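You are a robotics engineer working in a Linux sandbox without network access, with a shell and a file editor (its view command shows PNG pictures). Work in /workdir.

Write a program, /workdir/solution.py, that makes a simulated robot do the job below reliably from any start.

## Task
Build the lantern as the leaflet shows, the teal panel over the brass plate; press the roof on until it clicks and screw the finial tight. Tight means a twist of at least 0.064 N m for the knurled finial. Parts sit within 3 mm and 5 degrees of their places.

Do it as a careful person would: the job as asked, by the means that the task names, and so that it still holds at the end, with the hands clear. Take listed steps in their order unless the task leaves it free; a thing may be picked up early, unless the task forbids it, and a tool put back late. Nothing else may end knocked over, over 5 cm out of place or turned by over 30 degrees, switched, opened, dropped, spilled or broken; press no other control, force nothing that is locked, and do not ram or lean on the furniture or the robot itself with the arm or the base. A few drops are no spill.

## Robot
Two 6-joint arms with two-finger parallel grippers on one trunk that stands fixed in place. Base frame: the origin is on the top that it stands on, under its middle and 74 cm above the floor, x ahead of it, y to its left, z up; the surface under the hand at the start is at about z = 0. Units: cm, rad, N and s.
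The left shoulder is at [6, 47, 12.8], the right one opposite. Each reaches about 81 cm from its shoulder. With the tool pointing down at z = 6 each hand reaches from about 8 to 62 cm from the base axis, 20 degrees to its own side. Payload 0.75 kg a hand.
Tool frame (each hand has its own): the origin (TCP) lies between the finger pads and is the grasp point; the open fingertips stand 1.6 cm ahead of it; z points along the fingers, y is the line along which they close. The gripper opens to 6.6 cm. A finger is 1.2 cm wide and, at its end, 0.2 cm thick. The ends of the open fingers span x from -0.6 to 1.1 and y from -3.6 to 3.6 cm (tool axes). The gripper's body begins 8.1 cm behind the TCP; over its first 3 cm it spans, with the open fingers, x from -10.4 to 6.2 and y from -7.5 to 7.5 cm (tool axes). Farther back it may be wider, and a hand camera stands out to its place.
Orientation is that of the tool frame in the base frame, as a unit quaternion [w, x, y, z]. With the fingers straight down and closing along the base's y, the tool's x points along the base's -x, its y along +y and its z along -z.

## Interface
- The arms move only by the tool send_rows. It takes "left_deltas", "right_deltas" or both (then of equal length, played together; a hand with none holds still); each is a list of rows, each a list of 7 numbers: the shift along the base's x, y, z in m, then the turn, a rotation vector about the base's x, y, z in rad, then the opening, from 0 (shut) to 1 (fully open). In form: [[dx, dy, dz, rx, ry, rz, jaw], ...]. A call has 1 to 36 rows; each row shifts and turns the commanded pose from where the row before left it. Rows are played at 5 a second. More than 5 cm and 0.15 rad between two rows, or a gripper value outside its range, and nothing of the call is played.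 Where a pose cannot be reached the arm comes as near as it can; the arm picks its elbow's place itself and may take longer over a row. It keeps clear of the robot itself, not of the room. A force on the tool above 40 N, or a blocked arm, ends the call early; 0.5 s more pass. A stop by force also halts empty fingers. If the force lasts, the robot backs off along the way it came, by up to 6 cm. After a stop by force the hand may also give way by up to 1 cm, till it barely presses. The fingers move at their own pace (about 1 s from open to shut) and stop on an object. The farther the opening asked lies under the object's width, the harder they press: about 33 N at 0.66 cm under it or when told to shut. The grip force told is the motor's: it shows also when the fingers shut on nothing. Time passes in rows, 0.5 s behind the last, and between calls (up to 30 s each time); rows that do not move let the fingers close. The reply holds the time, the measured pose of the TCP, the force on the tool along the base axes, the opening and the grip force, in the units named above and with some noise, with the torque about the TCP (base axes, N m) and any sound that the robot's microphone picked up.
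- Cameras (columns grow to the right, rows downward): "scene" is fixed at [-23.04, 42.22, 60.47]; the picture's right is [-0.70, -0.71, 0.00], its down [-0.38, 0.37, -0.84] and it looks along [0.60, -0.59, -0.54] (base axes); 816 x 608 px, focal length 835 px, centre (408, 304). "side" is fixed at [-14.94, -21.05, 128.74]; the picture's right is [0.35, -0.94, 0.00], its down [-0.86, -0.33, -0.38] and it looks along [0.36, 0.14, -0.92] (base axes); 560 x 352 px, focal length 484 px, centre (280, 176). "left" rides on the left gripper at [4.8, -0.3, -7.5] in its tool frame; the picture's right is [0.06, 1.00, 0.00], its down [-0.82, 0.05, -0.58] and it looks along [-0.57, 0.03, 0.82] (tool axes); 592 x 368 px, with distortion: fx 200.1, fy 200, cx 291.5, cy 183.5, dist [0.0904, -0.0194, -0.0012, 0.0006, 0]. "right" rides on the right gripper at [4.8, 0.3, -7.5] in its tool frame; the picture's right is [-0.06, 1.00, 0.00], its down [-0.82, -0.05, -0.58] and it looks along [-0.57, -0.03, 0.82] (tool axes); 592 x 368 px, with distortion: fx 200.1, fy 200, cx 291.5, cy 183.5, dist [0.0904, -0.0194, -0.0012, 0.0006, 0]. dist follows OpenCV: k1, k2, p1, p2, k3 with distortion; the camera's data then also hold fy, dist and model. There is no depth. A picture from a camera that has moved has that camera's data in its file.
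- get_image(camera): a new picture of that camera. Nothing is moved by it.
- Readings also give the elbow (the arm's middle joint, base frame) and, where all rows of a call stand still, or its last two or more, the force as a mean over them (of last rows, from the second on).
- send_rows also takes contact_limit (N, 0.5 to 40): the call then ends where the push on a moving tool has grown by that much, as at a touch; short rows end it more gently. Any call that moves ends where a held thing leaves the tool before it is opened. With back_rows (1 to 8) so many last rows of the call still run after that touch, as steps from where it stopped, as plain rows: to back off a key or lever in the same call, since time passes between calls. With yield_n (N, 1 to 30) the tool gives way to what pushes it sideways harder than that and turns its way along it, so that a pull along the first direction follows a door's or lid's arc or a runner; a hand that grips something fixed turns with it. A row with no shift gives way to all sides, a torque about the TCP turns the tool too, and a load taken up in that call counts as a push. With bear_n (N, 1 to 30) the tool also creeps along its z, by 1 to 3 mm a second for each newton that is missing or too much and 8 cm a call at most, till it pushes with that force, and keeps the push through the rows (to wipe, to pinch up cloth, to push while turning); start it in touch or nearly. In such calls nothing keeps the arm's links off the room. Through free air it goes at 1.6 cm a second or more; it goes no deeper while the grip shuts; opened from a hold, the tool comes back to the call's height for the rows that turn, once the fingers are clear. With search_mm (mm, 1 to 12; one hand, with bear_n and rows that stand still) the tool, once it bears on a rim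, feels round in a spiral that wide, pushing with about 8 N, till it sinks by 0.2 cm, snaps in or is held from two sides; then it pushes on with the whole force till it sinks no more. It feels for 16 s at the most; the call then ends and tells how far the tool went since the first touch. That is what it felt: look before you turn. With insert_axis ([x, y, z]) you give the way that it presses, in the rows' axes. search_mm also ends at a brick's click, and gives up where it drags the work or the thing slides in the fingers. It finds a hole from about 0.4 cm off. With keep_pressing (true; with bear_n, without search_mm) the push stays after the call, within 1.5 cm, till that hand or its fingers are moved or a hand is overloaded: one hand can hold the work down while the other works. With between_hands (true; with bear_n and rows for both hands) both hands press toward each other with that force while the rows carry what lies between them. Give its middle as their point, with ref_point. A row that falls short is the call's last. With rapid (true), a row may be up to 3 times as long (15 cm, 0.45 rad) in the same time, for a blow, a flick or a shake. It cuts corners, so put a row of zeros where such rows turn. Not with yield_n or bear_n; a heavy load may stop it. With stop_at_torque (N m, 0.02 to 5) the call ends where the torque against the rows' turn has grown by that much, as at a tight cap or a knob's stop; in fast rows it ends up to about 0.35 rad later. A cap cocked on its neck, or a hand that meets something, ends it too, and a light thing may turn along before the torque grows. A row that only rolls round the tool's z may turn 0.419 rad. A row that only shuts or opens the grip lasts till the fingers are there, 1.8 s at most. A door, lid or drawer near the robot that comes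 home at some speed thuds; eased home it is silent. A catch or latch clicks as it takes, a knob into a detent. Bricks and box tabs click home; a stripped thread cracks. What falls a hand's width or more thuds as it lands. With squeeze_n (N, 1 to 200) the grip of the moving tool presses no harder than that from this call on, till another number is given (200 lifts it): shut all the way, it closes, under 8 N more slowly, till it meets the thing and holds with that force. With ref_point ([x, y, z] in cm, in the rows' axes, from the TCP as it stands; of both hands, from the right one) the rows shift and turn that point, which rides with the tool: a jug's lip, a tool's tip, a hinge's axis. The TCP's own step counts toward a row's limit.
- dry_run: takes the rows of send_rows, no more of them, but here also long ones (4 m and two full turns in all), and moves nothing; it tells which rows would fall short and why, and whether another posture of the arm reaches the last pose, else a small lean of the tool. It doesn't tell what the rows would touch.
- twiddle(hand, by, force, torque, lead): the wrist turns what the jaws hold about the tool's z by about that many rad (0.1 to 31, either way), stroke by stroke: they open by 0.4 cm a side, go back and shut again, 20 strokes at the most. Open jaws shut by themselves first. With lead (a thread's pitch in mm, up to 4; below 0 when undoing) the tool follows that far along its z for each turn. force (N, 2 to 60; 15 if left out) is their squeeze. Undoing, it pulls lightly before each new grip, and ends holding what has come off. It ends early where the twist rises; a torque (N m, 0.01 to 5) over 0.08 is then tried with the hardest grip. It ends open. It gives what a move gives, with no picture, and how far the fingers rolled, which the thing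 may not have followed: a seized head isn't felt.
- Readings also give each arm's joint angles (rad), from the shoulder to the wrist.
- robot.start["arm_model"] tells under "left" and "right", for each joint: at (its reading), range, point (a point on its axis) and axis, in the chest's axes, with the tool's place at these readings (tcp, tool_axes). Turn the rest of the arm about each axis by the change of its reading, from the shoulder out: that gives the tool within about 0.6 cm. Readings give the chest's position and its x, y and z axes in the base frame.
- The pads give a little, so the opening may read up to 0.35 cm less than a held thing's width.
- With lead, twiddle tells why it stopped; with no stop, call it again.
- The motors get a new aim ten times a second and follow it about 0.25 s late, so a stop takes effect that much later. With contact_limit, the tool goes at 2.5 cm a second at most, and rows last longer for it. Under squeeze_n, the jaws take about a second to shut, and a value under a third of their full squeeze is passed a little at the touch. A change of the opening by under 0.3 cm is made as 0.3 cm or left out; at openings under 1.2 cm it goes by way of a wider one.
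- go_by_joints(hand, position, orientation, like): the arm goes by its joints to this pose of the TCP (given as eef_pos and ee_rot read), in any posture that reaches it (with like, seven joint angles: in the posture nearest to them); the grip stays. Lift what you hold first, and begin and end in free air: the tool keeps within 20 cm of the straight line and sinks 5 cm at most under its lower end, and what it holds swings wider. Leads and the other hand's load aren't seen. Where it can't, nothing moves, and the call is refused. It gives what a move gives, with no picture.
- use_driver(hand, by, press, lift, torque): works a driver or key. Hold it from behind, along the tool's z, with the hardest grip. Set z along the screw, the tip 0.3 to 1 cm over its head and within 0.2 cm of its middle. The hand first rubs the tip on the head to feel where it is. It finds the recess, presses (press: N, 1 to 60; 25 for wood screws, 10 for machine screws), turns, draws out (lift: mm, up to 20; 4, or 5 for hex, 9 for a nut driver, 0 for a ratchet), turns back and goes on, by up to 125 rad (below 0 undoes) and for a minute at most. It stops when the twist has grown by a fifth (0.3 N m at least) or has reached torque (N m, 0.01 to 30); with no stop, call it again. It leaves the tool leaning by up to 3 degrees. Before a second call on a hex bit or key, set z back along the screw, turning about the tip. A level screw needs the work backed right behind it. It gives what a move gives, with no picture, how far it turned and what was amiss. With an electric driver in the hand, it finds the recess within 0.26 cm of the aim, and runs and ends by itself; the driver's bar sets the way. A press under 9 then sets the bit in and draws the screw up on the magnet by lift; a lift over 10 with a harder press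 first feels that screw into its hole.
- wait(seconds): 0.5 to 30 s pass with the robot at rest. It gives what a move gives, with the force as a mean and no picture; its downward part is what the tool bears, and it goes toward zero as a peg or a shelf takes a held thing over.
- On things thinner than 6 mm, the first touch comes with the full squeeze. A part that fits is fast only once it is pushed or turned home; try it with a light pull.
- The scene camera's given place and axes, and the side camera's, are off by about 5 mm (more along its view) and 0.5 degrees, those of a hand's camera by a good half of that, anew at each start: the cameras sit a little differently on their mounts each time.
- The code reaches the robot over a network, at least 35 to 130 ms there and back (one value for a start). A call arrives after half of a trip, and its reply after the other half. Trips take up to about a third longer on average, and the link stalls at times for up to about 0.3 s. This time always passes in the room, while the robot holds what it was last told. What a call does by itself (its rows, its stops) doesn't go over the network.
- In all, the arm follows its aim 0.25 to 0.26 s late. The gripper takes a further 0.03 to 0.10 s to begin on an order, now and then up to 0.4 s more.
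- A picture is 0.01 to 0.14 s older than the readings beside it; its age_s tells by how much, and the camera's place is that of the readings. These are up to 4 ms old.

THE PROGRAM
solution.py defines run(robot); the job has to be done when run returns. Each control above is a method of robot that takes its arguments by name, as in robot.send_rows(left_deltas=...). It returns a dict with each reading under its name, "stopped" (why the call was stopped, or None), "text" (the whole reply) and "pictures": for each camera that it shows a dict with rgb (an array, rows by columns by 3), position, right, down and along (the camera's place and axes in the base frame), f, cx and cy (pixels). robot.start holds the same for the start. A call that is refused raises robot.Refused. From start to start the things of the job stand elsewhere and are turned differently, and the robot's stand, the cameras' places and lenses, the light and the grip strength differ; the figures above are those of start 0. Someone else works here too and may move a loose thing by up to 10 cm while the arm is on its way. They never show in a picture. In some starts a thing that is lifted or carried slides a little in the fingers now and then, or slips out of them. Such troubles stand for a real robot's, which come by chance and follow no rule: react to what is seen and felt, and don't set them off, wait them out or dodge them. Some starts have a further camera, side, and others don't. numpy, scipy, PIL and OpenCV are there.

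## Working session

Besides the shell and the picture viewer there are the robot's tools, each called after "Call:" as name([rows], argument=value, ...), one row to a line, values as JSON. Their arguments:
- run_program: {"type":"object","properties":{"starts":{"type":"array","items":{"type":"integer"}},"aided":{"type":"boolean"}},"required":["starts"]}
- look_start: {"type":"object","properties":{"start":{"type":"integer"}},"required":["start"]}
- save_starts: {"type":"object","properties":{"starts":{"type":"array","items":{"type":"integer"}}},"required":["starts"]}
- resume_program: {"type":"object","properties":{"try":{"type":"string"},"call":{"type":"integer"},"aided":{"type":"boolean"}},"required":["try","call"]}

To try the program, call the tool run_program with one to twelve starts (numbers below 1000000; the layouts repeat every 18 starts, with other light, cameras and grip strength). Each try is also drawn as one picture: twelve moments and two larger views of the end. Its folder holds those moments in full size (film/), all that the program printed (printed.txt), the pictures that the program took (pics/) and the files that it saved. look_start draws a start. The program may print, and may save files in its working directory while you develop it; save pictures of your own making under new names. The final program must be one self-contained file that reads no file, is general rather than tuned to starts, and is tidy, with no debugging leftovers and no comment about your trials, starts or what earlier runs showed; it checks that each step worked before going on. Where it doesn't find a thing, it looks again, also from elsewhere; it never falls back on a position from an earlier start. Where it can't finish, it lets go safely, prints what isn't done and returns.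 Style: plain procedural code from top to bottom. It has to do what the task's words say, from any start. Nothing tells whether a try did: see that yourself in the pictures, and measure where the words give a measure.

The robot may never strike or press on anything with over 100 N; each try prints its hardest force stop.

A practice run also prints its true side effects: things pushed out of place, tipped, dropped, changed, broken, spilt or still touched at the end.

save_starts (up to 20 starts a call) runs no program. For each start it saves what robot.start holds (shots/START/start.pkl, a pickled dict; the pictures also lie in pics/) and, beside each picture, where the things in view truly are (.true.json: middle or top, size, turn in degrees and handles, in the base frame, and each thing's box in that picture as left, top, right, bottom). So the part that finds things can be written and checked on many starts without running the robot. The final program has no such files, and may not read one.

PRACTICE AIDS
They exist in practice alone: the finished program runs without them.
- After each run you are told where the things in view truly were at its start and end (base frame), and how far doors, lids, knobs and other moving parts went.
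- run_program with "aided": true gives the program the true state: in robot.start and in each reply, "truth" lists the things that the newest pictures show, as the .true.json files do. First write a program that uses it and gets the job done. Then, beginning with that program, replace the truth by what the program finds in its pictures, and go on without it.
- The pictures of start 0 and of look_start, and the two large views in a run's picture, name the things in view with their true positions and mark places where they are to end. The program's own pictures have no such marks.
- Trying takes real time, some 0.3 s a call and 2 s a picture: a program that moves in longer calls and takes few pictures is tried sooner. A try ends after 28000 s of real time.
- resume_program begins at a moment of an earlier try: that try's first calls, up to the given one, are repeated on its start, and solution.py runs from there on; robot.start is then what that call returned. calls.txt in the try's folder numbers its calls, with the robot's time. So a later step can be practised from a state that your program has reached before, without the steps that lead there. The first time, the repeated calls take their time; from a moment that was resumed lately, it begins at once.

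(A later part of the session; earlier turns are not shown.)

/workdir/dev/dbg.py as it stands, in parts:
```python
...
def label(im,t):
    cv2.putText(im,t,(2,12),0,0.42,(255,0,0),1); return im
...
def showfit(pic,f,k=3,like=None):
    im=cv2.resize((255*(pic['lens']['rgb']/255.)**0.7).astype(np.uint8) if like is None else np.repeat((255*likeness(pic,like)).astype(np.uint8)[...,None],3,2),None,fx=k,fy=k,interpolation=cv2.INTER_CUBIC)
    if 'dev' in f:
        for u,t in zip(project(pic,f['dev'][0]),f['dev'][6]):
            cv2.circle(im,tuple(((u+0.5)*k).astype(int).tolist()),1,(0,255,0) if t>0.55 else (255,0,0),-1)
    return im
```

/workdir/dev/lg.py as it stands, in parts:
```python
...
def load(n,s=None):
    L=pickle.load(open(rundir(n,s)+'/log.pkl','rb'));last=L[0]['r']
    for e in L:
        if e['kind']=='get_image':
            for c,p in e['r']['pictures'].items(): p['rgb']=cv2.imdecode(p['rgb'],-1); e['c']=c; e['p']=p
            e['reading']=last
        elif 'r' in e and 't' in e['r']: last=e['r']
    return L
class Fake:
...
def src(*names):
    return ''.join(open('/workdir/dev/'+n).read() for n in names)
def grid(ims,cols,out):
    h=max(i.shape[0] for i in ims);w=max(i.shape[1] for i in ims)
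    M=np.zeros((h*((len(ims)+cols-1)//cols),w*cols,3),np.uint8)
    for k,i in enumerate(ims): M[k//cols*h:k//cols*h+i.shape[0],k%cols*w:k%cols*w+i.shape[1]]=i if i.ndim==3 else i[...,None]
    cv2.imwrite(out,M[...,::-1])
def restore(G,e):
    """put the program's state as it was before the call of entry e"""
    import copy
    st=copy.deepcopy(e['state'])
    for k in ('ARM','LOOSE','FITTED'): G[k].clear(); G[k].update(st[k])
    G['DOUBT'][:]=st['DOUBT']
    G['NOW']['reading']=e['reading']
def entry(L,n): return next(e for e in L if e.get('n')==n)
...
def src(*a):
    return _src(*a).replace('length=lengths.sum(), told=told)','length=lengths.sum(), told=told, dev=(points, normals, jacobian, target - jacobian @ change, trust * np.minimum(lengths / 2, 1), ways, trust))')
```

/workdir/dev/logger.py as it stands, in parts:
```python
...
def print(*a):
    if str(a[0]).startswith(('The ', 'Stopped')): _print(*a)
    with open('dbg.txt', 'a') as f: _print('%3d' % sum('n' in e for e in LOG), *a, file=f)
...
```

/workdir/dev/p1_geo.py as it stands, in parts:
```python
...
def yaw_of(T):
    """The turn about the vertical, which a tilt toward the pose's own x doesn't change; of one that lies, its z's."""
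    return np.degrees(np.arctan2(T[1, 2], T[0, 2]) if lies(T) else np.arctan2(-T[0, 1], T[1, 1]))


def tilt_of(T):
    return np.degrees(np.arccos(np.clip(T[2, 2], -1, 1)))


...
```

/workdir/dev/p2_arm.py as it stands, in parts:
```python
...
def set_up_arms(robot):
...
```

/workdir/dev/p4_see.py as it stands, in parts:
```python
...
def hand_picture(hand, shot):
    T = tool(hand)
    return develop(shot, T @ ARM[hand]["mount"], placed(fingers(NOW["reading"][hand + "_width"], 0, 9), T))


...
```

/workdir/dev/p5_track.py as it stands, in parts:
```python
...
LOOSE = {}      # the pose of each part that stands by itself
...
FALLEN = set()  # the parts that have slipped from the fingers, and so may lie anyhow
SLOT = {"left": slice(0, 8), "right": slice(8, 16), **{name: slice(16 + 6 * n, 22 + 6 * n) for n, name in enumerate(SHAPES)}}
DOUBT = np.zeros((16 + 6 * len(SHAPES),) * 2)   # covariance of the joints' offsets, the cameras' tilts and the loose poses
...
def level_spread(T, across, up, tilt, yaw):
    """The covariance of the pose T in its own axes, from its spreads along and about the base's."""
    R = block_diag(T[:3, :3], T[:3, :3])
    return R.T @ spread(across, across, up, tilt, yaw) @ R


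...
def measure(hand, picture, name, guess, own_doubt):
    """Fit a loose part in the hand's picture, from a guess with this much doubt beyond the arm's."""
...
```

Call:
run_program(starts=[184,185,186,187,188,189,190,191,192,193,194,195])

```text
start 184: the program ran to its end; ended at 506 s after 334 calls; force stops 0; side effects: none; picture: runs/085_start184/film.png
truly, at the start (base frame, cm): lantern frame middle [26.0, 0.7, 4.8], turned 66.0 degrees; teal lantern panel middle [37.9, 23.0, 4.5], turned -91.0 degrees; pink lantern panel middle [27.6, 23.1, 4.5], turned -91.0 degrees; brown lantern panel middle [42.6, 22.9, 4.5], turned -91.0 degrees; gold lantern panel middle [32.6, 23.0, 4.5], turned -91.0 degrees; battery candle middle [28.6, -21.1, 3.9], turned -84.0 degrees; lantern roof middle [39.2, -27.1, 3.2], turned -84.0 degrees; knurled finial middle [28.9, -30.1, 2.1], turned -84.0 degrees; panel tray middle [35.3, 23.0, 0.9], turned -91.0 degrees; lantern tray middle [34.6, -26.6, 0.6], turned -84.0 degrees; fretwork lantern leaflet middle [61.6, -5.0, 13.3], turned -90.0 degrees; pink t-shirt middle [31.5, 50.7, 2.2], its own corners (two of the hem, then the upper outer ends) [[33.8, 45.7, 0.3], [30.9, 51.1, 0.2], [37.7, 54.0, 0.1], [20.0, 46.3, 0.2]], the middle of its top edge [28.0, 55.2, 0.2], 22% lying open
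truly, at the end (base frame, cm): lantern frame middle [14.8, 0.5, 4.8], turned 54.0 degrees; teal lantern panel middle [17.6, -1.5, 5.6], turned 54.0 degrees; pink lantern panel middle [16.9, 3.3, 5.6], turned -36.0 degrees; brown lantern panel middle [12.1, 2.6, 5.6], turned 54.0 degrees; gold lantern panel middle [12.7, -2.2, 5.6], turned -36.0 degrees; battery candle middle [14.8, 0.5, 5.0], turned -27.0 degrees; lantern roof middle [14.8, 0.5, 11.6], turned -37.0 degrees; knurled finial middle [14.8, 0.5, 14.9], turned 136.0 degrees; lantern tray middle [34.6, -26.6, 0.6], turned -84.0 degrees; panel tray middle [35.3, 23.0, 0.9], turned -91.0 degrees; pink t-shirt middle [31.5, 50.7, 2.2], its own corners (two of the hem, then the upper outer ends) [[33.8, 45.7, 0.3], [30.9, 51.1, 0.2], [37.7, 54.0, 0.1], [20.0, 46.3, 0.2]], the middle of its top edge [28.0, 55.2, 0.2], 22% lying open; fretwork lantern leaflet middle [61.6, -5.0, 13.3], turned -90.0 degrees
The lantern is built.
real 387 s, cpu 27 s

start 185: the program ran to its end; ended at 588 s after 354 calls; force stops 0; side effects: none; picture: runs/085_start185/film.png
truly, at the start (base frame, cm): lantern frame middle [30.5, 0.4, 4.8], turned -15.0 degrees; teal lantern panel middle [36.2, 24.4, 4.5], turned -98.0 degrees; pink lantern panel middle [26.0, 25.9, 4.5], turned -98.0 degrees; brown lantern panel middle [40.9, 23.7, 4.5], turned -98.0 degrees; gold lantern panel middle [31.0, 25.1, 4.5], turned -98.0 degrees; battery candle middle [27.4, -17.6, 3.9], turned -80.0 degrees; lantern roof middle [38.4, -22.8, 3.2], turned -80.0 degrees; knurled finial middle [28.4, -26.5, 2.1], turned -80.0 degrees; panel tray middle [33.6, 24.7, 0.9], turned -98.0 degrees; lantern tray middle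 [33.8, -22.6, 0.6], turned -80.0 degrees; fretwork lantern leaflet middle [60.7, -2.4, 13.3], turned -87.0 degrees; pink t-shirt middle [31.5, 50.7, 2.2], its own corners (two of the hem, then the upper outer ends) [[33.8, 45.7, 0.3], [30.9, 51.1, 0.2], [37.7, 54.0, 0.1], [20.0, 46.3, 0.2]], the middle of its top edge [28.0, 55.2, 0.2], 22% lying open
truly, at the end (base frame, cm): lantern frame middle [15.3, 0.1, 4.8], turned -72.0 degrees; teal lantern panel middle [12.1, -0.9, 5.6], turned -72.0 degrees; pink lantern panel middle [16.4, -3.1, 5.6], turned 18.0 degrees; brown lantern panel middle [18.7, 1.2, 5.6], turned -72.0 degrees; gold lantern panel middle [14.3, 3.4, 5.6], turned 18.0 degrees; battery candle middle [15.4, 0.1, 5.0], turned -63.0 degrees; lantern roof middle [15.4, 0.2, 11.6], turned -72.0 degrees; knurled finial middle [15.4, 0.2, 14.9], turned 119.0 degrees; panel tray middle [33.6, 24.8, 0.9], turned -98.0 degrees; lantern tray middle [33.8, -22.6, 0.6], turned -80.0 degrees; pink t-shirt middle [31.5, 50.7, 2.2], its own corners (two of the hem, then the upper outer ends) [[33.8, 45.7, 0.3], [30.9, 51.1, 0.2], [37.7, 54.0, 0.1], [20.0, 46.3, 0.2]], the middle of its top edge [28.0, 55.2, 0.2], 22% lying open; fretwork lantern leaflet middle [60.7, -2.4, 13.3], turned -87.0 degrees
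The lantern is built.
real 435 s, cpu 31 s

start 186: the program ran to its end; ended at 566 s after 358 calls; force stops 0; side effects: none; picture: runs/085_start186/film.png
truly, at the start (base frame, cm): lantern frame middle [34.2, -6.3, 4.8], turned 104.0 degrees; teal lantern panel middle [36.4, 19.2, 4.5], turned -95.0 degrees; pink lantern panel middle [26.1, 20.1, 4.5], turned -95.0 degrees; brown lantern panel middle [41.0, 18.8, 4.5], turned -95.0 degrees; gold lantern panel middle [31.1, 19.6, 4.5], turned -95.0 degrees; battery candle middle [27.0, -26.2, 3.9], turned -86.0 degrees; lantern roof middle [37.5, -32.4, 3.2], turned -86.0 degrees; knurled finial middle [27.2, -35.2, 2.1], turned -86.0 degrees; panel tray middle [33.7, 19.4, 0.9], turned -95.0 degrees; fretwork lantern leaflet middle [60.0, -9.3, 13.3], turned -89.0 degrees; lantern tray middle [33.0, -31.7, 0.6], turned -86.0 degrees; pink t-shirt middle [31.5, 45.7, 2.2], its own corners (two of the hem, then the upper outer ends) [[33.8, 40.7, 0.3], [30.9, 46.1, 0.2], [37.7, 49.0, 0.1], [20.0, 41.3, 0.2]], the middle of its top edge [28.0, 50.2, 0.2], 22% lying open
truly, at the end (base frame, cm): lantern frame middle [15.8, 0.6, 4.8], turned 123.0 degrees; teal lantern panel middle [18.7, 2.5, 5.6], turned -57.0 degrees; pink lantern panel middle [13.9, 3.5, 5.6], turned 33.0 degrees; brown lantern panel middle [12.9, -1.3, 5.6], turned -56.0 degrees; gold lantern panel middle [17.6, -2.2, 5.6], turned 33.0 degrees; battery candle middle [15.7, 0.6, 5.0], turned -49.0 degrees; lantern roof middle [15.8, 0.6, 11.6], turned -57.0 degrees; knurled finial middle [15.8, 0.6, 14.9], turned 128.0 degrees; lantern tray middle [33.0, -31.7, 0.6], turned -86.0 degrees; panel tray middle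 [33.6, 19.5, 0.9], turned -95.0 degrees; pink t-shirt middle [31.5, 45.7, 2.2], its own corners (two of the hem, then the upper outer ends) [[33.8, 40.7, 0.3], [30.9, 46.1, 0.2], [37.7, 49.0, 0.1], [20.0, 41.3, 0.2]], the middle of its top edge [28.0, 50.2, 0.2], 22% lying open; fretwork lantern leaflet middle [60.0, -9.3, 13.3], turned -89.0 degrees
The lantern is built.
real 416 s, cpu 33 s

start 187: the program ran to its end; ended at 474 s after 287 calls; force stops 0; side effects: none; picture: runs/085_start187/film.png
truly, at the start (base frame, cm): lantern frame middle [26.7, 2.5, 4.8], turned -37.0 degrees; teal lantern panel middle [37.0, 27.3, 4.5], turned -86.0 degrees; pink lantern panel middle [26.7, 26.5, 4.5], turned -86.0 degrees; brown lantern panel middle [41.6, 27.7, 4.5], turned -86.0 degrees; gold lantern panel middle [31.7, 26.9, 4.5], turned -86.0 degrees; battery candle middle [28.6, -16.1, 3.9], turned -94.0 degrees; lantern roof middle [38.0, -23.8, 3.2], turned -94.0 degrees; knurled finial middle [27.4, -25.0, 2.1], turned -94.0 degrees; panel tray middle [34.3, 27.1, 0.9], turned -86.0 degrees; lantern tray middle [33.6, -22.5, 0.6], turned -94.0 degrees; fretwork lantern leaflet middle [60.3, 5.5, 13.3], turned -88.0 degrees; pink t-shirt middle [31.5, 60.7, 2.2], its own corners (two of the hem, then the upper outer ends) [[33.8, 55.6, 0.3], [30.9, 61.1, 0.2], [37.7, 63.9, 0.1], [20.0, 56.3, 0.2]], the middle of its top edge [28.0, 65.2, 0.2], 22% lying open
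truly, at the end (base frame, cm): lantern frame middle [15.1, 1.0, 4.8], turned -62.0 degrees; teal lantern panel middle [12.1, -0.6, 5.6], turned -62.0 degrees; pink lantern panel middle [16.7, -2.0, 5.6], turned 28.0 degrees; brown lantern panel middle [18.1, 2.6, 5.6], turned -62.0 degrees; gold lantern panel middle [13.5, 4.1, 5.6], turned 28.0 degrees; battery candle middle [15.1, 1.0, 5.0], turned -65.0 degrees; lantern roof middle [15.1, 1.0, 11.6], turned -62.0 degrees; knurled finial middle [15.1, 1.0, 14.9], turned 109.0 degrees; panel tray middle [34.3, 27.1, 0.9], turned -86.0 degrees; lantern tray middle [33.6, -22.5, 0.6], turned -94.0 degrees; pink t-shirt middle [31.5, 60.7, 2.2], its own corners (two of the hem, then the upper outer ends) [[33.8, 55.6, 0.3], [30.9, 61.1, 0.2], [37.7, 63.9, 0.1], [20.0, 56.3, 0.2]], the middle of its top edge [28.0, 65.2, 0.2], 22% lying open; fretwork lantern leaflet middle [60.3, 5.5, 13.3], turned -88.0 degrees
The lantern is built.
real 358 s, cpu 25 s

start 188: the program ran to its end; ended at 472 s after 278 calls; force stops 0; side effects: none; picture: runs/085_start188/film.png
truly, at the start (base frame, cm): lantern frame middle [34.2, 4.1, 4.8], turned 127.0 degrees; teal lantern panel middle [37.0, 30.0, 4.5], turned -89.0 degrees; pink lantern panel middle [26.7, 29.9, 4.5], turned -89.0 degrees; brown lantern panel middle [41.7, 30.0, 4.5], turned -89.0 degrees; gold lantern panel middle [31.7, 29.9, 4.5], turned -89.0 degrees; battery candle middle [27.3, -18.0, 3.9], turned -80.0 degrees; lantern roof middle [38.4, -23.3, 3.2], turned -80.0 degrees; knurled finial middle [28.3, -27.0, 2.1], turned -80.0 degrees; panel tray middle [34.4, 29.9, 0.9], turned -89.0 degrees; lantern tray middle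 [33.8, -23.0, 0.6], turned -80.0 degrees; fretwork lantern leaflet middle [60.5, 3.1, 13.3], turned -93.0 degrees; pink t-shirt middle [31.5, 60.7, 2.2], its own corners (two of the hem, then the upper outer ends) [[33.8, 55.6, 0.3], [30.9, 61.1, 0.2], [37.7, 63.9, 0.1], [20.0, 56.3, 0.2]], the middle of its top edge [28.0, 65.2, 0.2], 22% lying open
truly, at the end (base frame, cm): lantern frame middle [16.1, -0.5, 4.8], turned 121.0 degrees; teal lantern panel middle [19.0, 1.3, 5.6], turned -59.0 degrees; pink lantern panel middle [14.2, 2.4, 5.6], turned 31.0 degrees; brown lantern panel middle [13.1, -2.3, 5.6], turned -59.0 degrees; gold lantern panel middle [17.8, -3.5, 5.6], turned 31.0 degrees; battery candle middle [16.0, -0.5, 5.0], turned -48.0 degrees; lantern roof middle [16.0, -0.5, 11.6], turned -59.0 degrees; knurled finial middle [16.0, -0.5, 14.9], turned 130.0 degrees; panel tray middle [34.3, 29.9, 0.9], turned -89.0 degrees; lantern tray middle [33.8, -23.0, 0.6], turned -80.0 degrees; pink t-shirt middle [31.5, 60.7, 2.2], its own corners (two of the hem, then the upper outer ends) [[33.8, 55.6, 0.3], [30.9, 61.1, 0.2], [37.7, 63.9, 0.1], [20.0, 56.3, 0.2]], the middle of its top edge [28.0, 65.2, 0.2], 22% lying open; fretwork lantern leaflet middle [60.5, 3.1, 13.3], turned -93.0 degrees
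The lantern is built.
real 362 s, cpu 29 s

start 189: the program ran to its end; ended at 694 s after 452 calls; force stops 0; side effects: none; picture: runs/085_start189/film.png
truly, at the start (base frame, cm): lantern frame middle [26.4, -7.3, 4.8], turned 46.0 degrees; teal lantern panel middle [36.9, 23.3, 4.5], turned -96.0 degrees; pink lantern panel middle [26.6, 24.3, 4.5], turned -96.0 degrees; brown lantern panel middle [41.6, 22.8, 4.5], turned -96.0 degrees; gold lantern panel middle [31.6, 23.8, 4.5], turned -96.0 degrees; battery candle middle [27.5, -28.5, 3.9], turned -88.0 degrees; lantern roof middle [37.7, -35.2, 3.2], turned -88.0 degrees; knurled finial middle [27.3, -37.6, 2.1], turned -88.0 degrees; panel tray middle [34.2, 23.6, 0.9], turned -96.0 degrees; fretwork lantern leaflet middle [60.0, -9.6, 13.3], turned -89.0 degrees; lantern tray middle [33.2, -34.4, 0.6], turned -88.0 degrees; pink t-shirt middle [31.5, 50.7, 2.2], its own corners (two of the hem, then the upper outer ends) [[33.8, 45.7, 0.3], [30.9, 51.1, 0.2], [37.7, 54.0, 0.1], [20.0, 46.3, 0.2]], the middle of its top edge [28.0, 55.2, 0.2], 22% lying open
truly, at the end (base frame, cm): lantern frame middle [15.0, 4.0, 4.8], turned -22.0 degrees; teal lantern panel middle [13.7, 0.9, 5.6], turned -22.0 degrees; pink lantern panel middle [18.2, 2.8, 5.6], turned -112.0 degrees; brown lantern panel middle [16.4, 7.3, 5.6], turned -22.0 degrees; gold lantern panel middle [11.8, 5.4, 5.6], turned -112.0 degrees; battery candle middle [15.0, 4.1, 5.0], turned -107.0 degrees; lantern roof middle [15.0, 4.1, 11.6], turned -112.0 degrees; knurled finial middle [15.0, 4.1, 14.9], turned 67.0 degrees; lantern tray middle [33.2, -34.4, 0.6], turned -88.0 degrees; panel tray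 middle [34.0, 23.6, 0.9], turned -96.0 degrees; pink t-shirt middle [31.5, 50.7, 2.2], its own corners (two of the hem, then the upper outer ends) [[33.8, 45.7, 0.3], [30.9, 51.1, 0.2], [37.7, 54.0, 0.1], [20.0, 46.3, 0.2]], the middle of its top edge [28.0, 55.2, 0.2], 22% lying open; fretwork lantern leaflet middle [60.0, -9.6, 13.3], turned -89.0 degrees
The lantern is built.
real 540 s, cpu 42 s

start 190: the program ran to its end; ended at 498 s after 321 calls; force stops 0; side effects: none; picture: runs/085_start190/film.png
truly, at the start (base frame, cm): lantern frame middle [34.9, -9.0, 4.8], turned 22.0 degrees; teal lantern panel middle [36.4, 18.1, 4.5], turned -91.0 degrees; pink lantern panel middle [26.1, 18.4, 4.5], turned -91.0 degrees; brown lantern panel middle [41.1, 18.0, 4.5], turned -91.0 degrees; gold lantern panel middle [31.1, 18.3, 4.5], turned -91.0 degrees; battery candle middle [26.4, -27.2, 3.9], turned -89.0 degrees; lantern roof middle [36.6, -34.0, 3.2], turned -89.0 degrees; knurled finial middle [26.2, -36.2, 2.1], turned -89.0 degrees; panel tray middle [33.7, 18.2, 0.9], turned -91.0 degrees; lantern tray middle [32.1, -33.1, 0.6], turned -89.0 degrees; fretwork lantern leaflet middle [58.5, -2.9, 13.3], turned -88.0 degrees
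truly, at the end (base frame, cm): lantern frame middle [16.4, 0.4, 4.8], turned 24.0 degrees; teal lantern panel middle [17.9, -2.7, 5.6], turned 24.0 degrees; pink lantern panel middle [19.5, 1.9, 5.6], turned -66.0 degrees; brown lantern panel middle [15.0, 3.6, 5.6], turned 24.0 degrees; gold lantern panel middle [13.3, -1.0, 5.6], turned -66.0 degrees; battery candle middle [16.4, 0.4, 5.0], turned -65.0 degrees; lantern roof middle [16.4, 0.5, 11.6], turned -66.0 degrees; knurled finial middle [16.4, 0.5, 14.9], turned 109.0 degrees; lantern tray middle [32.1, -33.1, 0.6], turned -89.0 degrees; panel tray middle [33.7, 18.2, 0.9], turned -91.0 degrees; pink t-shirt middle [31.5, 50.7, 2.2], its own corners (two of the hem, then the upper outer ends) [[33.8, 45.6, 0.3], [30.9, 51.1, 0.2], [37.7, 53.9, 0.1], [20.0, 46.3, 0.2]], the middle of its top edge [28.0, 55.2, 0.2], 22% lying open; fretwork lantern leaflet middle [58.5, -2.9, 13.3], turned -88.0 degrees
The lantern is built.
real 376 s, cpu 28 s

start 191: the program ran to its end; ended at 563 s after 330 calls; force stops 0; side effects: none; picture: runs/085_start191/film.png
truly, at the start (base frame, cm): lantern frame middle [34.3, -5.1, 4.8], turned 171.0 degrees; teal lantern panel middle [38.0, 20.4, 4.5], turned -90.0 degrees; pink lantern panel middle [27.7, 20.4, 4.5], turned -90.0 degrees; brown lantern panel middle [42.7, 20.3, 4.5], turned -90.0 degrees; gold lantern panel middle [32.7, 20.4, 4.5], turned -90.0 degrees; battery candle middle [27.1, -24.9, 3.9], turned -84.0 degrees; lantern roof middle [37.8, -30.9, 3.2], turned -84.0 degrees; knurled finial middle [27.5, -33.9, 2.1], turned -84.0 degrees; panel tray middle [35.4, 20.4, 0.9], turned -90.0 degrees; lantern tray middle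 [33.2, -30.3, 0.6], turned -84.0 degrees; fretwork lantern leaflet middle [60.7, -4.5, 13.3], turned -90.0 degrees; pink t-shirt middle [31.5, 50.7, 2.2], its own corners (two of the hem, then the upper outer ends) [[33.8, 45.6, 0.3], [30.9, 51.1, 0.2], [37.7, 53.9, 0.1], [20.0, 46.3, 0.2]], the middle of its top edge [28.0, 55.2, 0.2], 22% lying open
truly, at the end (base frame, cm): lantern frame middle [16.4, 0.6, 4.8], turned 119.0 degrees; teal lantern panel middle [19.3, 2.2, 5.6], turned -61.0 degrees; pink lantern panel middle [14.6, 3.5, 5.6], turned 30.0 degrees; brown lantern panel middle [13.3, -1.1, 5.6], turned -61.0 degrees; gold lantern panel middle [18.0, -2.5, 5.6], turned 29.0 degrees; battery candle middle [16.3, 0.6, 5.0], turned -53.0 degrees; lantern roof middle [16.3, 0.5, 11.6], turned -61.0 degrees; knurled finial middle [16.3, 0.5, 14.9], turned -106.0 degrees; lantern tray middle [33.2, -30.3, 0.6], turned -84.0 degrees; panel tray middle [35.4, 20.4, 0.9], turned -90.0 degrees; pink t-shirt middle [31.5, 50.7, 2.2], its own corners (two of the hem, then the upper outer ends) [[33.8, 45.6, 0.3], [30.9, 51.1, 0.2], [37.7, 53.9, 0.1], [20.0, 46.3, 0.2]], the middle of its top edge [28.0, 55.2, 0.2], 22% lying open; fretwork lantern leaflet middle [60.7, -4.5, 13.3], turned -90.0 degrees
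The lantern is built.
real 412 s, cpu 30 s

start 192: the program ran to its end; ended at 514 s after 320 calls; force stops 0; side effects: none; picture: runs/085_start192/film.png
truly, at the start (base frame, cm): lantern frame middle [27.4, -4.4, 4.8], turned 71.0 degrees; teal lantern panel middle [36.5, 24.6, 4.5], turned -88.0 degrees; pink lantern panel middle [26.2, 24.3, 4.5], turned -88.0 degrees; brown lantern panel middle [41.2, 24.7, 4.5], turned -88.0 degrees; gold lantern panel middle [31.2, 24.4, 4.5], turned -88.0 degrees; battery candle middle [27.3, -23.4, 3.9], turned -90.0 degrees; lantern roof middle [37.3, -30.3, 3.2], turned -90.0 degrees; knurled finial middle [26.8, -32.4, 2.1], turned -90.0 degrees; panel tray middle [33.9, 24.5, 0.9], turned -88.0 degrees; lantern tray middle [32.8, -29.3, 0.6], turned -90.0 degrees; fretwork lantern leaflet middle [59.7, -0.1, 13.3], turned -89.0 degrees; pink t-shirt middle [31.5, 50.7, 2.2], its own corners (two of the hem, then the upper outer ends) [[33.8, 45.7, 0.3], [30.9, 51.1, 0.2], [37.7, 54.0, 0.1], [20.0, 46.3, 0.2]], the middle of its top edge [28.0, 55.2, 0.2], 22% lying open
truly, at the end (base frame, cm): lantern frame middle [15.5, 0.2, 4.8], turned 33.0 degrees; teal lantern panel middle [17.3, -2.6, 5.6], turned 33.0 degrees; pink lantern panel middle [18.4, 2.2, 5.6], turned -57.0 degrees; brown lantern panel middle [13.6, 3.2, 5.6], turned 33.0 degrees; gold lantern panel middle [12.6, -1.6, 5.6], turned -57.0 degrees; battery candle middle [15.5, 0.2, 5.0], turned -57.0 degrees; lantern roof middle [15.5, 0.3, 11.6], turned -57.0 degrees; knurled finial middle [15.5, 0.3, 14.9], turned 103.0 degrees; lantern tray middle [32.8, -29.3, 0.6], turned -90.0 degrees; panel tray middle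 [33.9, 24.5, 0.9], turned -88.0 degrees; pink t-shirt middle [31.5, 50.7, 2.2], its own corners (two of the hem, then the upper outer ends) [[33.8, 45.7, 0.3], [30.9, 51.1, 0.2], [37.7, 54.0, 0.1], [20.0, 46.3, 0.2]], the middle of its top edge [28.0, 55.2, 0.2], 22% lying open; fretwork lantern leaflet middle [59.7, -0.1, 13.3], turned -89.0 degrees
The lantern is built.
real 388 s, cpu 26 s

start 193: the program ran to its end; ended at 465 s after 294 calls; force stops 0; side effects: none; picture: runs/085_start193/film.png
truly, at the start (base frame, cm): lantern frame middle [27.1, 4.7, 4.8], turned 167.0 degrees; teal lantern panel middle [36.6, 26.3, 4.5], turned -82.0 degrees; pink lantern panel middle [26.4, 24.9, 4.5], turned -82.0 degrees; brown lantern panel middle [41.2, 27.0, 4.5], turned -82.0 degrees; gold lantern panel middle [31.3, 25.6, 4.5], turned -82.0 degrees; battery candle middle [27.9, -14.6, 3.9], turned -87.0 degrees; lantern roof middle [38.2, -21.1, 3.2], turned -87.0 degrees; knurled finial middle [27.8, -23.6, 2.1], turned -87.0 degrees; panel tray middle [33.9, 26.0, 0.9], turned -82.0 degrees; lantern tray middle [33.7, -20.3, 0.6], turned -87.0 degrees; fretwork lantern leaflet middle [60.9, 3.5, 13.3], turned -88.0 degrees; pink t-shirt middle [31.5, 60.7, 2.2], its own corners (two of the hem, then the upper outer ends) [[33.8, 55.6, 0.3], [30.9, 61.1, 0.2], [37.7, 63.9, 0.1], [20.0, 56.3, 0.2]], the middle of its top edge [28.0, 65.2, 0.2], 22% lying open
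truly, at the end (base frame, cm): lantern frame middle [16.3, 0.6, 4.8], turned 115.0 degrees; teal lantern panel middle [19.4, 2.0, 5.6], turned -65.0 degrees; pink lantern panel middle [14.8, 3.7, 5.6], turned 25.0 degrees; brown lantern panel middle [13.2, -0.9, 5.6], turned -65.0 degrees; gold lantern panel middle [17.8, -2.5, 5.6], turned 25.0 degrees; battery candle middle [16.3, 0.5, 5.0], turned -63.0 degrees; lantern roof middle [16.3, 0.6, 11.6], turned -65.0 degrees; knurled finial middle [16.3, 0.6, 14.9], turned 112.0 degrees; panel tray middle [33.9, 26.0, 0.9], turned -82.0 degrees; lantern tray middle [33.7, -20.3, 0.6], turned -87.0 degrees; pink t-shirt middle [31.5, 60.7, 2.2], its own corners (two of the hem, then the upper outer ends) [[33.8, 55.6, 0.3], [30.9, 61.1, 0.2], [37.7, 63.9, 0.1], [20.0, 56.3, 0.2]], the middle of its top edge [28.0, 65.2, 0.2], 22% lying open; fretwork lantern leaflet middle [60.9, 3.5, 13.3], turned -88.0 degrees
The lantern is built.
real 351 s, cpu 24 s

start 194: the program ran to its end; ended at 492 s after 311 calls; force stops 0; side effects: none; picture: runs/085_start194/film.png
truly, at the start (base frame, cm): lantern frame middle [32.9, -5.5, 4.8], turned -173.0 degrees; teal lantern panel middle [37.0, 15.7, 4.5], turned -94.0 degrees; pink lantern panel middle [26.8, 16.4, 4.5], turned -94.0 degrees; brown lantern panel middle [41.7, 15.4, 4.5], turned -94.0 degrees; gold lantern panel middle [31.7, 16.0, 4.5], turned -94.0 degrees; battery candle middle [26.1, -26.8, 3.9], turned -79.0 degrees; lantern roof middle [37.2, -31.8, 3.2], turned -79.0 degrees; knurled finial middle [27.3, -35.7, 2.1], turned -79.0 degrees; panel tray middle [34.4, 15.9, 0.9], turned -94.0 degrees; lantern tray middle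 [32.6, -31.6, 0.6], turned -79.0 degrees; fretwork lantern leaflet middle [61.4, -4.0, 13.3], turned -90.0 degrees; pink t-shirt middle [31.5, 50.7, 2.2], its own corners (two of the hem, then the upper outer ends) [[33.8, 45.7, 0.3], [30.9, 51.1, 0.2], [37.7, 54.0, 0.1], [20.0, 46.3, 0.2]], the middle of its top edge [28.0, 55.2, 0.2], 22% lying open
truly, at the end (base frame, cm): lantern frame middle [16.1, 0.4, 4.8], turned -162.0 degrees; teal lantern panel middle [15.1, 3.6, 5.6], turned 18.0 degrees; pink lantern panel middle [12.9, -0.7, 5.6], turned -72.0 degrees; brown lantern panel middle [17.2, -2.9, 5.6], turned 18.0 degrees; gold lantern panel middle [19.4, 1.4, 5.6], turned -72.0 degrees; battery candle middle [16.1, 0.3, 5.0], turned -62.0 degrees; lantern roof middle [16.2, 0.3, 11.6], turned -72.0 degrees; knurled finial middle [16.2, 0.3, 14.9], turned 117.0 degrees; lantern tray middle [32.6, -31.6, 0.6], turned -79.0 degrees; panel tray middle [34.0, 16.0, 0.9], turned -94.0 degrees; pink t-shirt middle [31.5, 50.7, 2.2], its own corners (two of the hem, then the upper outer ends) [[33.8, 45.7, 0.3], [30.9, 51.1, 0.2], [37.7, 54.0, 0.1], [20.0, 46.3, 0.2]], the middle of its top edge [28.0, 55.2, 0.2], 22% lying open; fretwork lantern leaflet middle [61.4, -4.0, 13.3], turned -90.0 degrees
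The lantern is built.
real 377 s, cpu 26 s

start 195: the program ran to its end; ended at 261 s after 174 calls; force stops 0; side effects: none; picture: runs/085_start195/film.png
truly, at the start (base frame, cm): lantern frame middle [26.7, 2.4, 4.8], turned 145.0 degrees; teal lantern panel middle [37.2, 23.9, 4.5], turned -91.0 degrees; pink lantern panel middle [26.9, 24.1, 4.5], turned -91.0 degrees; brown lantern panel middle [41.9, 23.9, 4.5], turned -91.0 degrees; gold lantern panel middle [31.9, 24.0, 4.5], turned -91.0 degrees; battery candle middle [27.1, -13.0, 3.9], turned -90.0 degrees; lantern roof middle [37.1, -20.0, 3.2], turned -90.0 degrees; knurled finial middle [26.6, -22.0, 2.1], turned -90.0 degrees; lantern tray middle [32.6, -19.0, 0.6], turned -90.0 degrees; fretwork lantern leaflet middle [59.5, 2.5, 13.3], turned -92.0 degrees; panel tray middle [34.5, 24.0, 0.9], turned -91.0 degrees
truly, at the end (base frame, cm): lantern frame middle [16.2, 0.4, 4.8], turned 132.0 degrees; teal lantern panel middle [17.9, 17.7, 0.2], turned -93.0 degrees; pink lantern panel middle [26.9, 24.1, 4.5], turned -91.0 degrees; brown lantern panel middle [41.9, 23.9, 4.5], turned -91.0 degrees; gold lantern panel middle [31.9, 24.0, 4.5], turned -91.0 degrees; battery candle middle [16.1, 0.4, 5.0], turned -43.0 degrees; lantern roof middle [37.1, -20.0, 3.2], turned -90.0 degrees; knurled finial middle [26.6, -22.0, 2.1], turned -90.0 degrees; panel tray middle [34.6, 24.0, 0.9], turned -91.0 degrees; lantern tray middle [32.6, -19.0, 0.6], turned -90.0 degrees; pink t-shirt middle [31.5, 60.7, 2.2], its own corners (two of the hem, then the upper outer ends) [[33.8, 55.7, 0.3], [30.9, 61.1, 0.2], [37.7, 64.0, 0.1], [20.0, 56.3, 0.2]], the middle of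 its top edge [28.0, 65.2, 0.2], 22% lying open; fretwork lantern leaflet middle [59.5, 2.5, 13.3], turned -92.0 degrees
Stopped: the teal can't be gripped. Not done: fitting the teal, fitting the pink, fitting the brown, fitting the gold, fitting the roof, fitting the finial, tightening the finial.
real 160 s, cpu 19 s
```

```bash
cd /workdir; cut -c1-125 runs/085_start195/dbg.txt | tail -n +8; echo ---191; grep -A30 "pressed" runs/085_start191/dbg.txt | cut -c1-90 | grep -v "call "; echo ---189; grep -v "hover\|call " runs/085_start189/dbg.txt | cut -c1-70 | awk '{printf "%s; ", $0}' | tr -s ' '
```

```text
 44   left candle [0.01 0.03 0.05] 
 54 teal gripped left 0.2
 61   load unseen
 63   hover [-0.04  0.   -0.01] grip [-1.6   0.02  6.43] 
 73   squared [-1.08  0.   -0.3 ] score 1.03
 83 Beginning the step anew: the teal panel doesn't sit square in the fingers.
 85 teal missed left 2.41
 99 teal missed left 6.58
109 teal missed left 6.58
124 teal missed left 6.58
135 teal missed left 6.58
149 teal missed left 6.58
159 teal missed left 6.58
173 teal missed left 6.58
173 Stopped: the teal can't be gripped. Not done: fitting the teal, fitting the pink, fitting the brown, fitting the gold, fi
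---191
188   pressed 26 snap
206 finial gripped right 2.06
208 Beginning the step anew: the finial slipped out of the fingers.
214   fallen finial [ 26.6  -36.46   1.7 ] 107.0 -112.0
224 finial gripped right 2.06
243 finial gripped right 2.1
251   hover [-0.03  0.03 -0.09] grip [ 0.18 -0.01  1.7 ] 
253   lower [0.02 0.04 0.23] 
264   stroke free M 0.03 w 2.06 left 0.47
272   stroke free M 0.01 w 2.06 left 0.39
280   stroke free M 0.03 w 2.1 left 0.32
294   stroke free M 0.01 w 2.06 left 0.27
302   stroke free M 0.06 w 2.06 left 0.15
314   stroke free M 0.07 w 2.1 left 0.12
322   stroke stop M -0.07 w 2.06 left 0.00
327   stroke stop M -0.04 w 2.06 left -0.07
329 The lantern is built.
---189
 14 frame gripped right 1.35; 21 frame at [16.91 -0.33 -0.04] 45.5; 27 candle missed right 5.97; 37 candle gripped right 3.63; 48 lower [-0.02 -0.01 0.16] ; 51 left candle [-0. 0.01 0.04] ; 63 teal gripped left 0.17; 74 lower [-0.03 -0.03 -0.22] ; 78 lower [-0.05 0.05 0.39] ; 84 left teal [ 0. -0.03 0.02] ; 93 pink gripped left 0.17; 108 lower [ 0.04 -0.18 -0.25] ; 112 lower [ 0.08 -0.21 -0.27] ; 118 left pink [-0. -0.04 0. ] ; 125 brown gripped left 0.17; 132 lower [-0.17 -0.02 0.11] ; 136 lower [-0.12 -0.06 0.01] ; 141 left brown [ 0. -0. -0.01] ; 154 gold gripped left 0.2; 165 lower [-0.04 -0.05 -0.03] ; 169 lower [-0.06 0.01 -0.49] ; 174 left gold [ 0. -0.04 0. ] ; 192 roof gripped right 2.08; 201 lower [-0.03 -0.09 0.41] ; 206 pressed 30 ; 218 lower [-0.19 0.08 0.45] ; 228 lower [-0. -0.09 0.61] ; 238 load unseen; 238 lower [ 0.01 -0.39 0.42] ; 243 pressed 30 ; 246 load unseen; 248 load unseen; 255 lower [ 0.14 -0.19 0.28] ; 258 pressed 26 snap; 275 finial gripped right 2.08; 291 lower [ 0.07 -0.04 0.39] ; 305 lower [-0.04 0.03 0.36] ; 319 lower [0.1 0.04 0.5 ] ; 333 lower [0.07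 0.04 0.45] ; 347 lower [ 0.07 -0. 0.6 ] ; 361 lower [-0.07 0.03 -0.06] ; 374 stroke free M 0.03 w 2.11 left 0.49; 386 stroke free M 0.03 w 2.05 left 0.44; 400 stroke free M 0.08 w 2.05 left 0.36; 408 stroke free M 0.03 w 2.08 left 0.27; 418 stroke free M 0.04 w 2.05 left 0.15; 430 stroke free M 0.07 w 2.05 left 0.11; 442 stroke stop M -0.14 w 2.08 left 0.04; 449 stroke stop M 0.0 w 2.05 left -0.00; 451 The lantern is built.; 
```

```bash
cd /workdir; sed -n 95,332p dev/p6_handle.py
```

```text
def grasps_across(name, T):
    """Grasps of a part that lies at T: a panel by its edges, a round part best with the hand leaning toward its top."""
    along, beyond = {"candle": (2.5, 1.0), "finial": (0.62, 0.7)}.get(name, (2.5, 0.4))
    leans = [(0, 0), (0, 180)]
    if name not in PANELS:
        leans = [(LYING[name] - TIPPED - STEEPEST, 0), (0, 0), (-25, 0), (0, 180), (25, 180)]
    middle = upright(*apply(T, (0, 0, along)), yaw_of(T))
    if name in PANELS:
        middle = T @ shift(z=along) @ turn(z=-90 * np.sign(T[2, 1])) @ turn(y=-90)
    return [inv(T) @ middle @ turn(y=lean) @ pointing_down(0, 0, TIP - beyond, yaw) @ shift(x=-PAD) for lean, yaw in leans]


def grasps(name):
    """Tool poses, in the part's own frame, by which it can be held."""
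    pads = shift(x=-PAD)
    if name not in handles(name):
        return [FITTED[part] @ G for part in handles(name) for G in grasps(part)]
    if name == "frame":
        return [upright(3.3 * x, 3.3 * y, 0) @ pointing_down(0, 0, 8.6, yaw) @ pads
                for x in (-1, 1) for y in (-1, 1) for yaw in (0, 90, 180, 270)]
    if name in LYING and name in LOOSE and lies(LOOSE[name]):
        return grasps_across(name, LOOSE[name])
    if name in PANELS:
        return [pointing_down(0, 0, PANEL_HEIGHT - 1.2, yaw) @ pads for yaw in (0, 180)]
    if name == "roof":
        return [pointing_down(0, 0, 3.0 + TIP, yaw) @ pads for yaw in (0, 90, 180, 270)]
    straight = [turn(z=yaw - yaw_of(LOOSE[name])) for yaw in (0, 45, -45, 90, -90)]
    if name == "candle":
        return [T @ pointing_down(0, 0, 4.5) @ pads for T in straight]
    return [T @ pointing_down(0, 0, 0.2 + TIP) @ shift(x=-0.1) for T in straight]


def crowding(name, goal, bodies):
    """How many points of the solids the gripper, opened for the part, would take in at this pose."""
    points = apply(inv(goal), np.vstack([body["points"] for body in bodies]))
    gripper = [GRIPPER_BODY] + fingers(jaws_for(name)[0], 0, 9.7)
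    return sum(((points @ body["planes"][:, :3].T + body["planes"][:, 3]).max(1) < 0.4).sum() for body in gripper)


def choose_grasp(hand, name):
    """The best grasp of the part for this hand, in the part's frame, or None."""
    T = LOOSE[name]
    goals = reached(hand, [T @ G for G in grasps(name)], 4)
    if not goals:
        return None
    costs = [norm(goal[:3, 3] - ARM[hand]["points"][0]) if name == "frame" else crowding(name, goal, surroundings(name))
             for goal in goals]
    goals = [goal for goal, cost in zip(goals, costs) if cost < min(costs) + 1]
    return inv(T) @ nearest_in_yaw(goals, yaw_of(T) if lies(T) else -90 * SIDE[hand] if name in PANELS else 0)


def jaws_for(name):
    """The opening with which to come to a part, the width that is read on it, and the squeeze that it takes."""
    if name in PANELS and lies(LOOSE[name]):
        return FULL_OPENING, PANEL_WIDTH - 0.05, 15
    return OPENING[handles(name)[0]], WIDTH[handles(name)[0]], 200


def holding(hand):
    """Whether the fingers are as far apart as they should be on the held part."""
    return abs(NOW["reading"][hand + "_width"] - ARM[hand]["width"]) < 0.17


def holder_of(name):
    return next((hand for hand in ARM if ARM[hand]["load"] == name), None)


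def line_up(hand, name, grasp):
    """Bring the open hand over the grasp by sight. Gives the part's pose as the hand sees it, or None if it has gone."""
    height = {"frame": 3.8, "finial": 3.6, "candle": 4.4, "roof": 3.0}.get(handles(name)[0], 4.1)
    travel(hand, raised(LOOSE[name] @ grasp @ shift(y=3.5 if name in PANELS and not lies(LOOSE[name]) else 0), height + 1))
    for turns in range(5):
        picture = take_picture(hand)
        seen = follow(hand, picture, name)
        if seen is None:
            spot(hand, picture, name)
            return None
        error = world_gap(tool(hand), raised(seen @ grasp, height))
        if turns and norm(error[:2]) < 0.15 and abs(error[2]) < 0.5 and norm(error[3:]) < 0.03:
            return seen
        move(hand, raised(seen @ grasp, height))
    return seen


def grip_from(hand, name, T, grasp):
    """The pose in the tool's frame of a part at T, once the fingers have shut from where they are and centred it."""
    off = gap(tool(hand) @ PINCH, T @ grasp @ PINCH) * [1, 0, 1, 0, 1, name == "roof"]
    return PINCH @ step(off) @ inv(PINCH) @ inv(grasp)


def grip_part(hand, name):
    """Go to a part and shut the fingers on it; tells whether they hold it."""
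    arm, grasp = ARM[hand], choose_grasp(hand, name)
    if grasp is None:
        raise Trouble(f"the {name} is out of reach")
    if name in FALLEN and crowding(name, LOOSE[name] @ grasp, surroundings(name)) > 25:
        raise Trouble(f"there is no room to grip the {name}")
    arm["opening"], arm["width"], squeeze = jaws_for(name)
    opening, seen = arm["opening"], line_up(hand, name, grasp)
    if seen is None:
        return False
    if name in FALLEN:      # the fingertips may meet the table
        settle(hand, raised(seen @ grasp, 0.7), within=0.1, tries=2, pace=0.8)
        move(hand, seen @ grasp, pace=0.3, free=False)
        move(hand, tool(hand))
    else:
        settle(hand, seen @ grasp, within=0.1, tries=2, pace=1.5)
    off = gap(tool(hand), seen @ grasp)
    if norm(off[:3]) < 0.5:
        grip = grip_from(hand, name, seen, grasp)
        set_opening(hand, 0, squeeze)
        if holding(hand):
            arm.update(load=name, gripped=grip, grip=grip)
            return True
    let_go(hand, opening)
    return False


def take(name, seeker, taker=None):
    """Find a part, with the seeking hand first, and grip it with the taker or the hand on its side. Gives that hand."""
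    for attempt in range(8):
        if name not in LOOSE or attempt % 2:
            find(name, seeker)
        hand = taker or hand_for(name)
        park(other(hand))
        if grip_part(hand, name):
            return hand
    raise Trouble(f"the {name} can't be gripped")


def let_go(hand, opening, rise=4.5):
    """Open the fingers, at least a little wider than they are, and draw them up."""
    ARM[hand]["load"] = None
    if abs(ARM[hand]["lag"]).max() > 0.008:
        move(hand, tool(hand))
    set_opening(hand, max(opening, NOW["reading"][hand + "_width"] + 0.8))
    move(hand, raised(tool(hand), rise), pace=1.5)


def carry(hand, *places, pace, free=True):
    """Move the held part through the places."""
    move(hand, *(T @ inv(ARM[hand]["grip"]) for T in places), pace=pace, free=free)


def spare_place(hand):
    """The spare place on the hand's side that lies farthest from the loose parts."""
    return max(SPARE_PLACES * (1, SIDE[hand]), key=lambda place: min(norm(T[:2, 3] - place) for T in LOOSE.values()))


def stand_aside(hand):
    """Carry the held part to a free place and lower it onto the table there."""
    place = upright(*spare_place(hand), 0, yaw_of(tool(hand) @ ARM[hand]["grip"]) - yaw_of(tool(hand)) - 90 * SIDE[hand])
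    travel(hand, raised(place, 2) @ inv(ARM[hand]["grip"]))
    carry(hand, raised(place, -0.3), pace=0.6, free=False)


def turn_upright(hand):
    """Set down a part that was taken lying, tipped so far toward its foot that it rocks upright.

    Where the grasp doesn't allow that, it is laid down, to be taken better from a free place.
    """
    arm, name = ARM[hand], ARM[hand]["load"]
    place = upright(*spare_place(hand), 0, -20 * SIDE[hand])
    flat, tipped = (place @ resting(name, tilt) @ inv(arm["grip"]) for tilt in (LYING[name], TIPPED))
    goal = tipped if name not in PANELS and tilt_of(tipped @ turn(y=180)) < STEEPEST + 8 else flat
    travel(hand, raised(flat, 3))
    move(hand, raised(goal, 2.5))
    move(hand, goal, pace=0.6)
    let_go(hand, OPENING[name], 6)
    move(hand, raised(flat, 8))
    note_place(name, place)
    if not spot_from_above(hand, name):
        find(name, hand)


def hand_over(hand):
    """Hold up a panel that was taken flat, and let the other hand take it by its top. Gives that hand."""
    arm, name, taker = ARM[hand], ARM[hand]["load"], other(hand)
    x, y = HANDING_PLACE * (1, SIDE[hand])
    level = upright(x, y, 19, np.degrees(np.arctan2(*((x, y) - arm["points"][0, :2])[::-1]))) @ turn(y=90)
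    down = raised(level @ shift(z=-14) @ turn(y=90), -2)
    travel(hand, down)
    move(hand, level)
    settle(hand, level, within=0.3, tries=2)
    for _ in range(3):
        note_place(name, tool(hand) @ arm["grip"])
        DOUBT[SLOT[name], SLOT[name]] = spread(0.5, 0.5, 0.5, 2.5, 2.5)
        if grip_part(taker, name):
            del LOOSE[name]
            arm["load"] = None
            set_opening(hand, FULL_OPENING)
            move(hand, level @ shift(z=-6), pace=1.5)
            park(taker)
            move(hand, down)
            return taker
    raise Trouble(f"the {name} panel can't be handed over")


def shift_grip(hand, goal):
    """Loosen the fingers round a standing panel, move them to goal and shut them; tells whether they hold it there."""
    ARM[hand]["load"] = None
    set_opening(hand, 1.3)
    settle(hand, goal, within=0.15, tries=2, pace=0.8)
    set_opening(hand, 0)
    return holding(hand)


def square_panel(hand):
    """Stand the held panel on the table between loose fingers, so that it rights itself, and grip it anew.

    If it isn't then felt and seen to sit square in the fingers, it is laid flat, to be picked up from there.
    """
    arm, name = ARM[hand], ARM[hand]["load"]
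    grasp = min(grasps(name), key=lambda G: norm(gap(inv(arm["grip"]), G)[3:]))
    stand_aside(hand)
    for _ in range(3):
        held = tool(hand) @ arm["grip"]
        standing = upright(*held[:2, 3], 0, yaw_of(held))
        tall = shift_grip(hand, raised(standing @ grasp, 1.6))      # on its long side it is lower, but looks the same edge-on
        if not (shift_grip(hand, standing @ grasp) and tall):
            break
        grip = grip_from(hand, name, standing, grasp)
        arm.update(load=name, gripped=grip, grip=grip)
        slip, score = panel_slip(hand, take_picture(hand), SHIFTS)
        arm["gripped"] = arm["grip"] = PINCH @ slip @ inv(PINCH) @ grip
        if score < 0.4:
            break
        if abs(slip[0, 3]) < 0.3:
            return
    arm["load"] = None
    set_opening(hand, 1.3)
    move(hand, shift(x=-2) @ tool(hand), pace=0.5)
    let_go(hand, OPENING[name])
    FALLEN.add(name)
    note_place(name, standing)
    raise Astray(f"the {name} panel doesn't sit square in the fingers")
```

```bash
cd /workdir; python tmp/calls.py 85 195 83 125 | cut -c1-150; cat > tmp/r27.py <<'E'
import sys; sys.path.insert(0,'dev')
from lg import *
exec(src('p1_geo.py','p2_arm.py','p3_shape.py','p4_see.py','p5_track.py','p6_handle.py','dbg.py'))
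L=load(int(sys.argv[1]),int(sys.argv[2])); ims=[]; name=sys.argv[3]
for n in map(int,sys.argv[4:]):
    e=entry(L,n); set_up_arms(Fake(L[0]['r'])); restore(globals(),e); h=e['c']; FALLEN.add(name)
    pic=hand_picture(h,e['p']); T=LOOSE.get(name)
    if T is None: ims.append(label(e['p']['rgb'].copy(),str(n))); continue
    f=measure(h,pic,name,T,DOUBT[SLOT[name],SLOT[name]]+level_spread(T,.25,0,0,1.5))
    print(n,'share %.2f shown %.2f'%(f['share'],f['shown']),T[:3,3],f['pose'][:3,3],tilt_of(f['pose']).round(),yaw_of(f['pose']).round())
    ims.append(label(showfit(pic,f,1),'%d %.2f'%(n,f['share'])))
grid(ims,2,'tmp/a.png')
E
```

```text
83 l ['square_panel', 'let_go', 'move'] [11.92, 12.3, 11.03] F [0.3, -3.4, -0.5] w 2.41 0.0 j0.36 
84 l ['line_up', 'travel', 'move'] [17.3, 12.82, 11.53] F [0.2, 0.3, -0.8] w 2.41 0.0 j0.36 
85 pic left ['grip_part', 'line_up', 'take_picture']
86 l ['look_around', 'travel', 'move'] [18.18, 10.66, 23.88] F [-0.1, 3.1, -3.1] w 6.58 0.0 j1.00 
87 pic left ['<genexpr>', 'look_around', 'take_picture']
88 l ['spot_from_above', 'travel', 'move'] [13.78, 16.58, 18.85] F [0.6, -4.8, 1.8] w 6.58 0.0 j1.00 
89 pic left ['look_around', 'spot_from_above', 'take_picture']
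90 l ['line_up', 'travel', 'move'] [16.94, 17.14, 6.52] F [1.5, -1.2, 0.4] w 6.58 0.0 j1.00 
91 pic left ['grip_part', 'line_up', 'take_picture']
92 l ['grip_part', 'line_up', 'move'] [16.88, 17.1, 4.97] F [0.2, -0.6, 2.3] w 6.58 0.1 j1.00 
93 pic left ['grip_part', 'line_up', 'take_picture']
94 l ['grip_part', 'settle', 'move'] [16.96, 16.9, 1.54] F [-3.1, 4.7, 1.0] w 6.61 0.4 j1.00 
95 l ['grip_part', 'settle', 'move'] [16.92, 16.95, 1.56] F [1.0, 0.6, 1.7] w 6.61 0.7 j1.00 
96 l ['g', 'grip_part', 'move'] [16.91, 16.94, 1.57] F [0.1, 4.0, 22.3] w 6.61 0.8 j1.00 
97 l ['g', 'grip_part', 'move'] [16.91, 16.95, 1.58] F [0.1, -0.9, 2.8] w 6.61 0.5 j1.00 
98 l ['grip_part', 'let_go', 'set_opening'] [16.91, 16.95, 1.58] F [1.1, -1.1, 2.5] w 6.61 0.8 j1.00 200
99 l ['grip_part', 'let_go', 'move'] [16.84, 17.05, 6.08] F [-0.3, 1.1, -2.9] w 6.58 0.1 j1.00 
100 l ['line_up', 'travel', 'move'] [16.89, 16.99, 6.02] F [-0.2, 1.7, -2.1] w 6.58 0.1 j1.00 
101 pic left ['grip_part', 'line_up', 'take_picture']
102 l ['grip_part', 'line_up', 'move'] [16.87, 16.97, 5.1] F [0.4, 2.2, -1.7] w 6.58 0.1 j1.00 
103 pic left ['grip_part', 'line_up', 'take_picture']
104 l ['grip_part', 'settle', 'move'] [16.69, 17.0, 1.61] F [-0.4, 1.2, -1.7] w 6.58 0.1 j1.00 
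105 l ['grip_part', 'settle', 'move'] [16.85, 16.9, 1.62] F [-1.4, -1.4, 0.2] w 6.58 0.2 j1.00 
106 l ['g', 'grip_part', 'move'] [16.88, 16.91, 1.57] F [-2.3, 9.4, 21.9] w 6.61 0.1 j1.00 
107 l ['g', 'grip_part', 'move'] [16.88, 16.91, 1.58] F [0.1, 1.2, 0.1] w 6.58 0.0 j1.00 
108 l ['grip_part', 'let_go', 'set_opening'] [16.88, 16.89, 1.59] F [-1.0, 2.4, 0.2] w 6.58 0.1 j1.00 200
109 l ['grip_part', 'let_go', 'move'] [16.9, 16.94, 5.96] F [-1.5, 3.9, -3.2] w 6.58 0.1 j1.00 
110 l ['look_around', 'travel', 'move'] [18.02, 10.82, 23.92] F [-1.2, 2.7, -3.5] w 6.58 0.1 j1.00 
111 pic left ['<genexpr>', 'look_around', 'take_picture']
112 l ['spot_from_above', 'travel', 'move'] [14.13, 16.76, 18.82] F [0.1, -1.2, -1.6] w 6.58 0.0 j1.00 
113 pic left ['look_around', 'spot_from_above', 'take_picture']
114 l ['line_up', 'travel', 'move'] [16.96, 16.89, 6.17] F [1.0, -2.3, -0.1] w 6.58 0.1 j1.00 
115 pic left ['grip_part', 'line_up', 'take_picture']
116 l ['grip_part', 'line_up', 'move'] [16.6, 17.0, 5.23] F [1.9, -2.7, 2.3] w 6.58 0.0 j1.00 
117 pic left ['grip_part', 'line_up', 'take_picture']
118 l ['grip_part', 'line_up', 'move'] [16.84, 16.96, 5.02] F [-0.1, 1.7, -1.3] w 6.58 0.1 j1.00 
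119 pic left ['grip_part', 'line_up', 'take_picture']
120 l ['grip_part', 'settle', 'move'] [16.67, 17.02, 1.55] F [-0.4, -3.0, 9.5] w 6.61 0.7 j1.00 
121 l ['g', 'grip_part', 'move'] [16.68, 17.02, 1.56] F [-3.3, 1.2, 22.4] w 6.61 0.4 j1.00 
122 l ['g', 'grip_part', 'move'] [16.68, 17.03, 1.57] F [-0.2, 1.0, 0.8] w 6.61 0.3 j1.00 
123 l ['grip_part', 'let_go', 'set_opening'] [16.68, 17.03, 1.58] F [-0.8, 0.1, -0.6] w 6.58 0.1 j1.00 200
124 l ['grip_part', 'let_go', 'move'] [16.99, 17.21, 6.12] F [0.0, -0.3, -1.2] w 6.58 0.0 j1.00 
```

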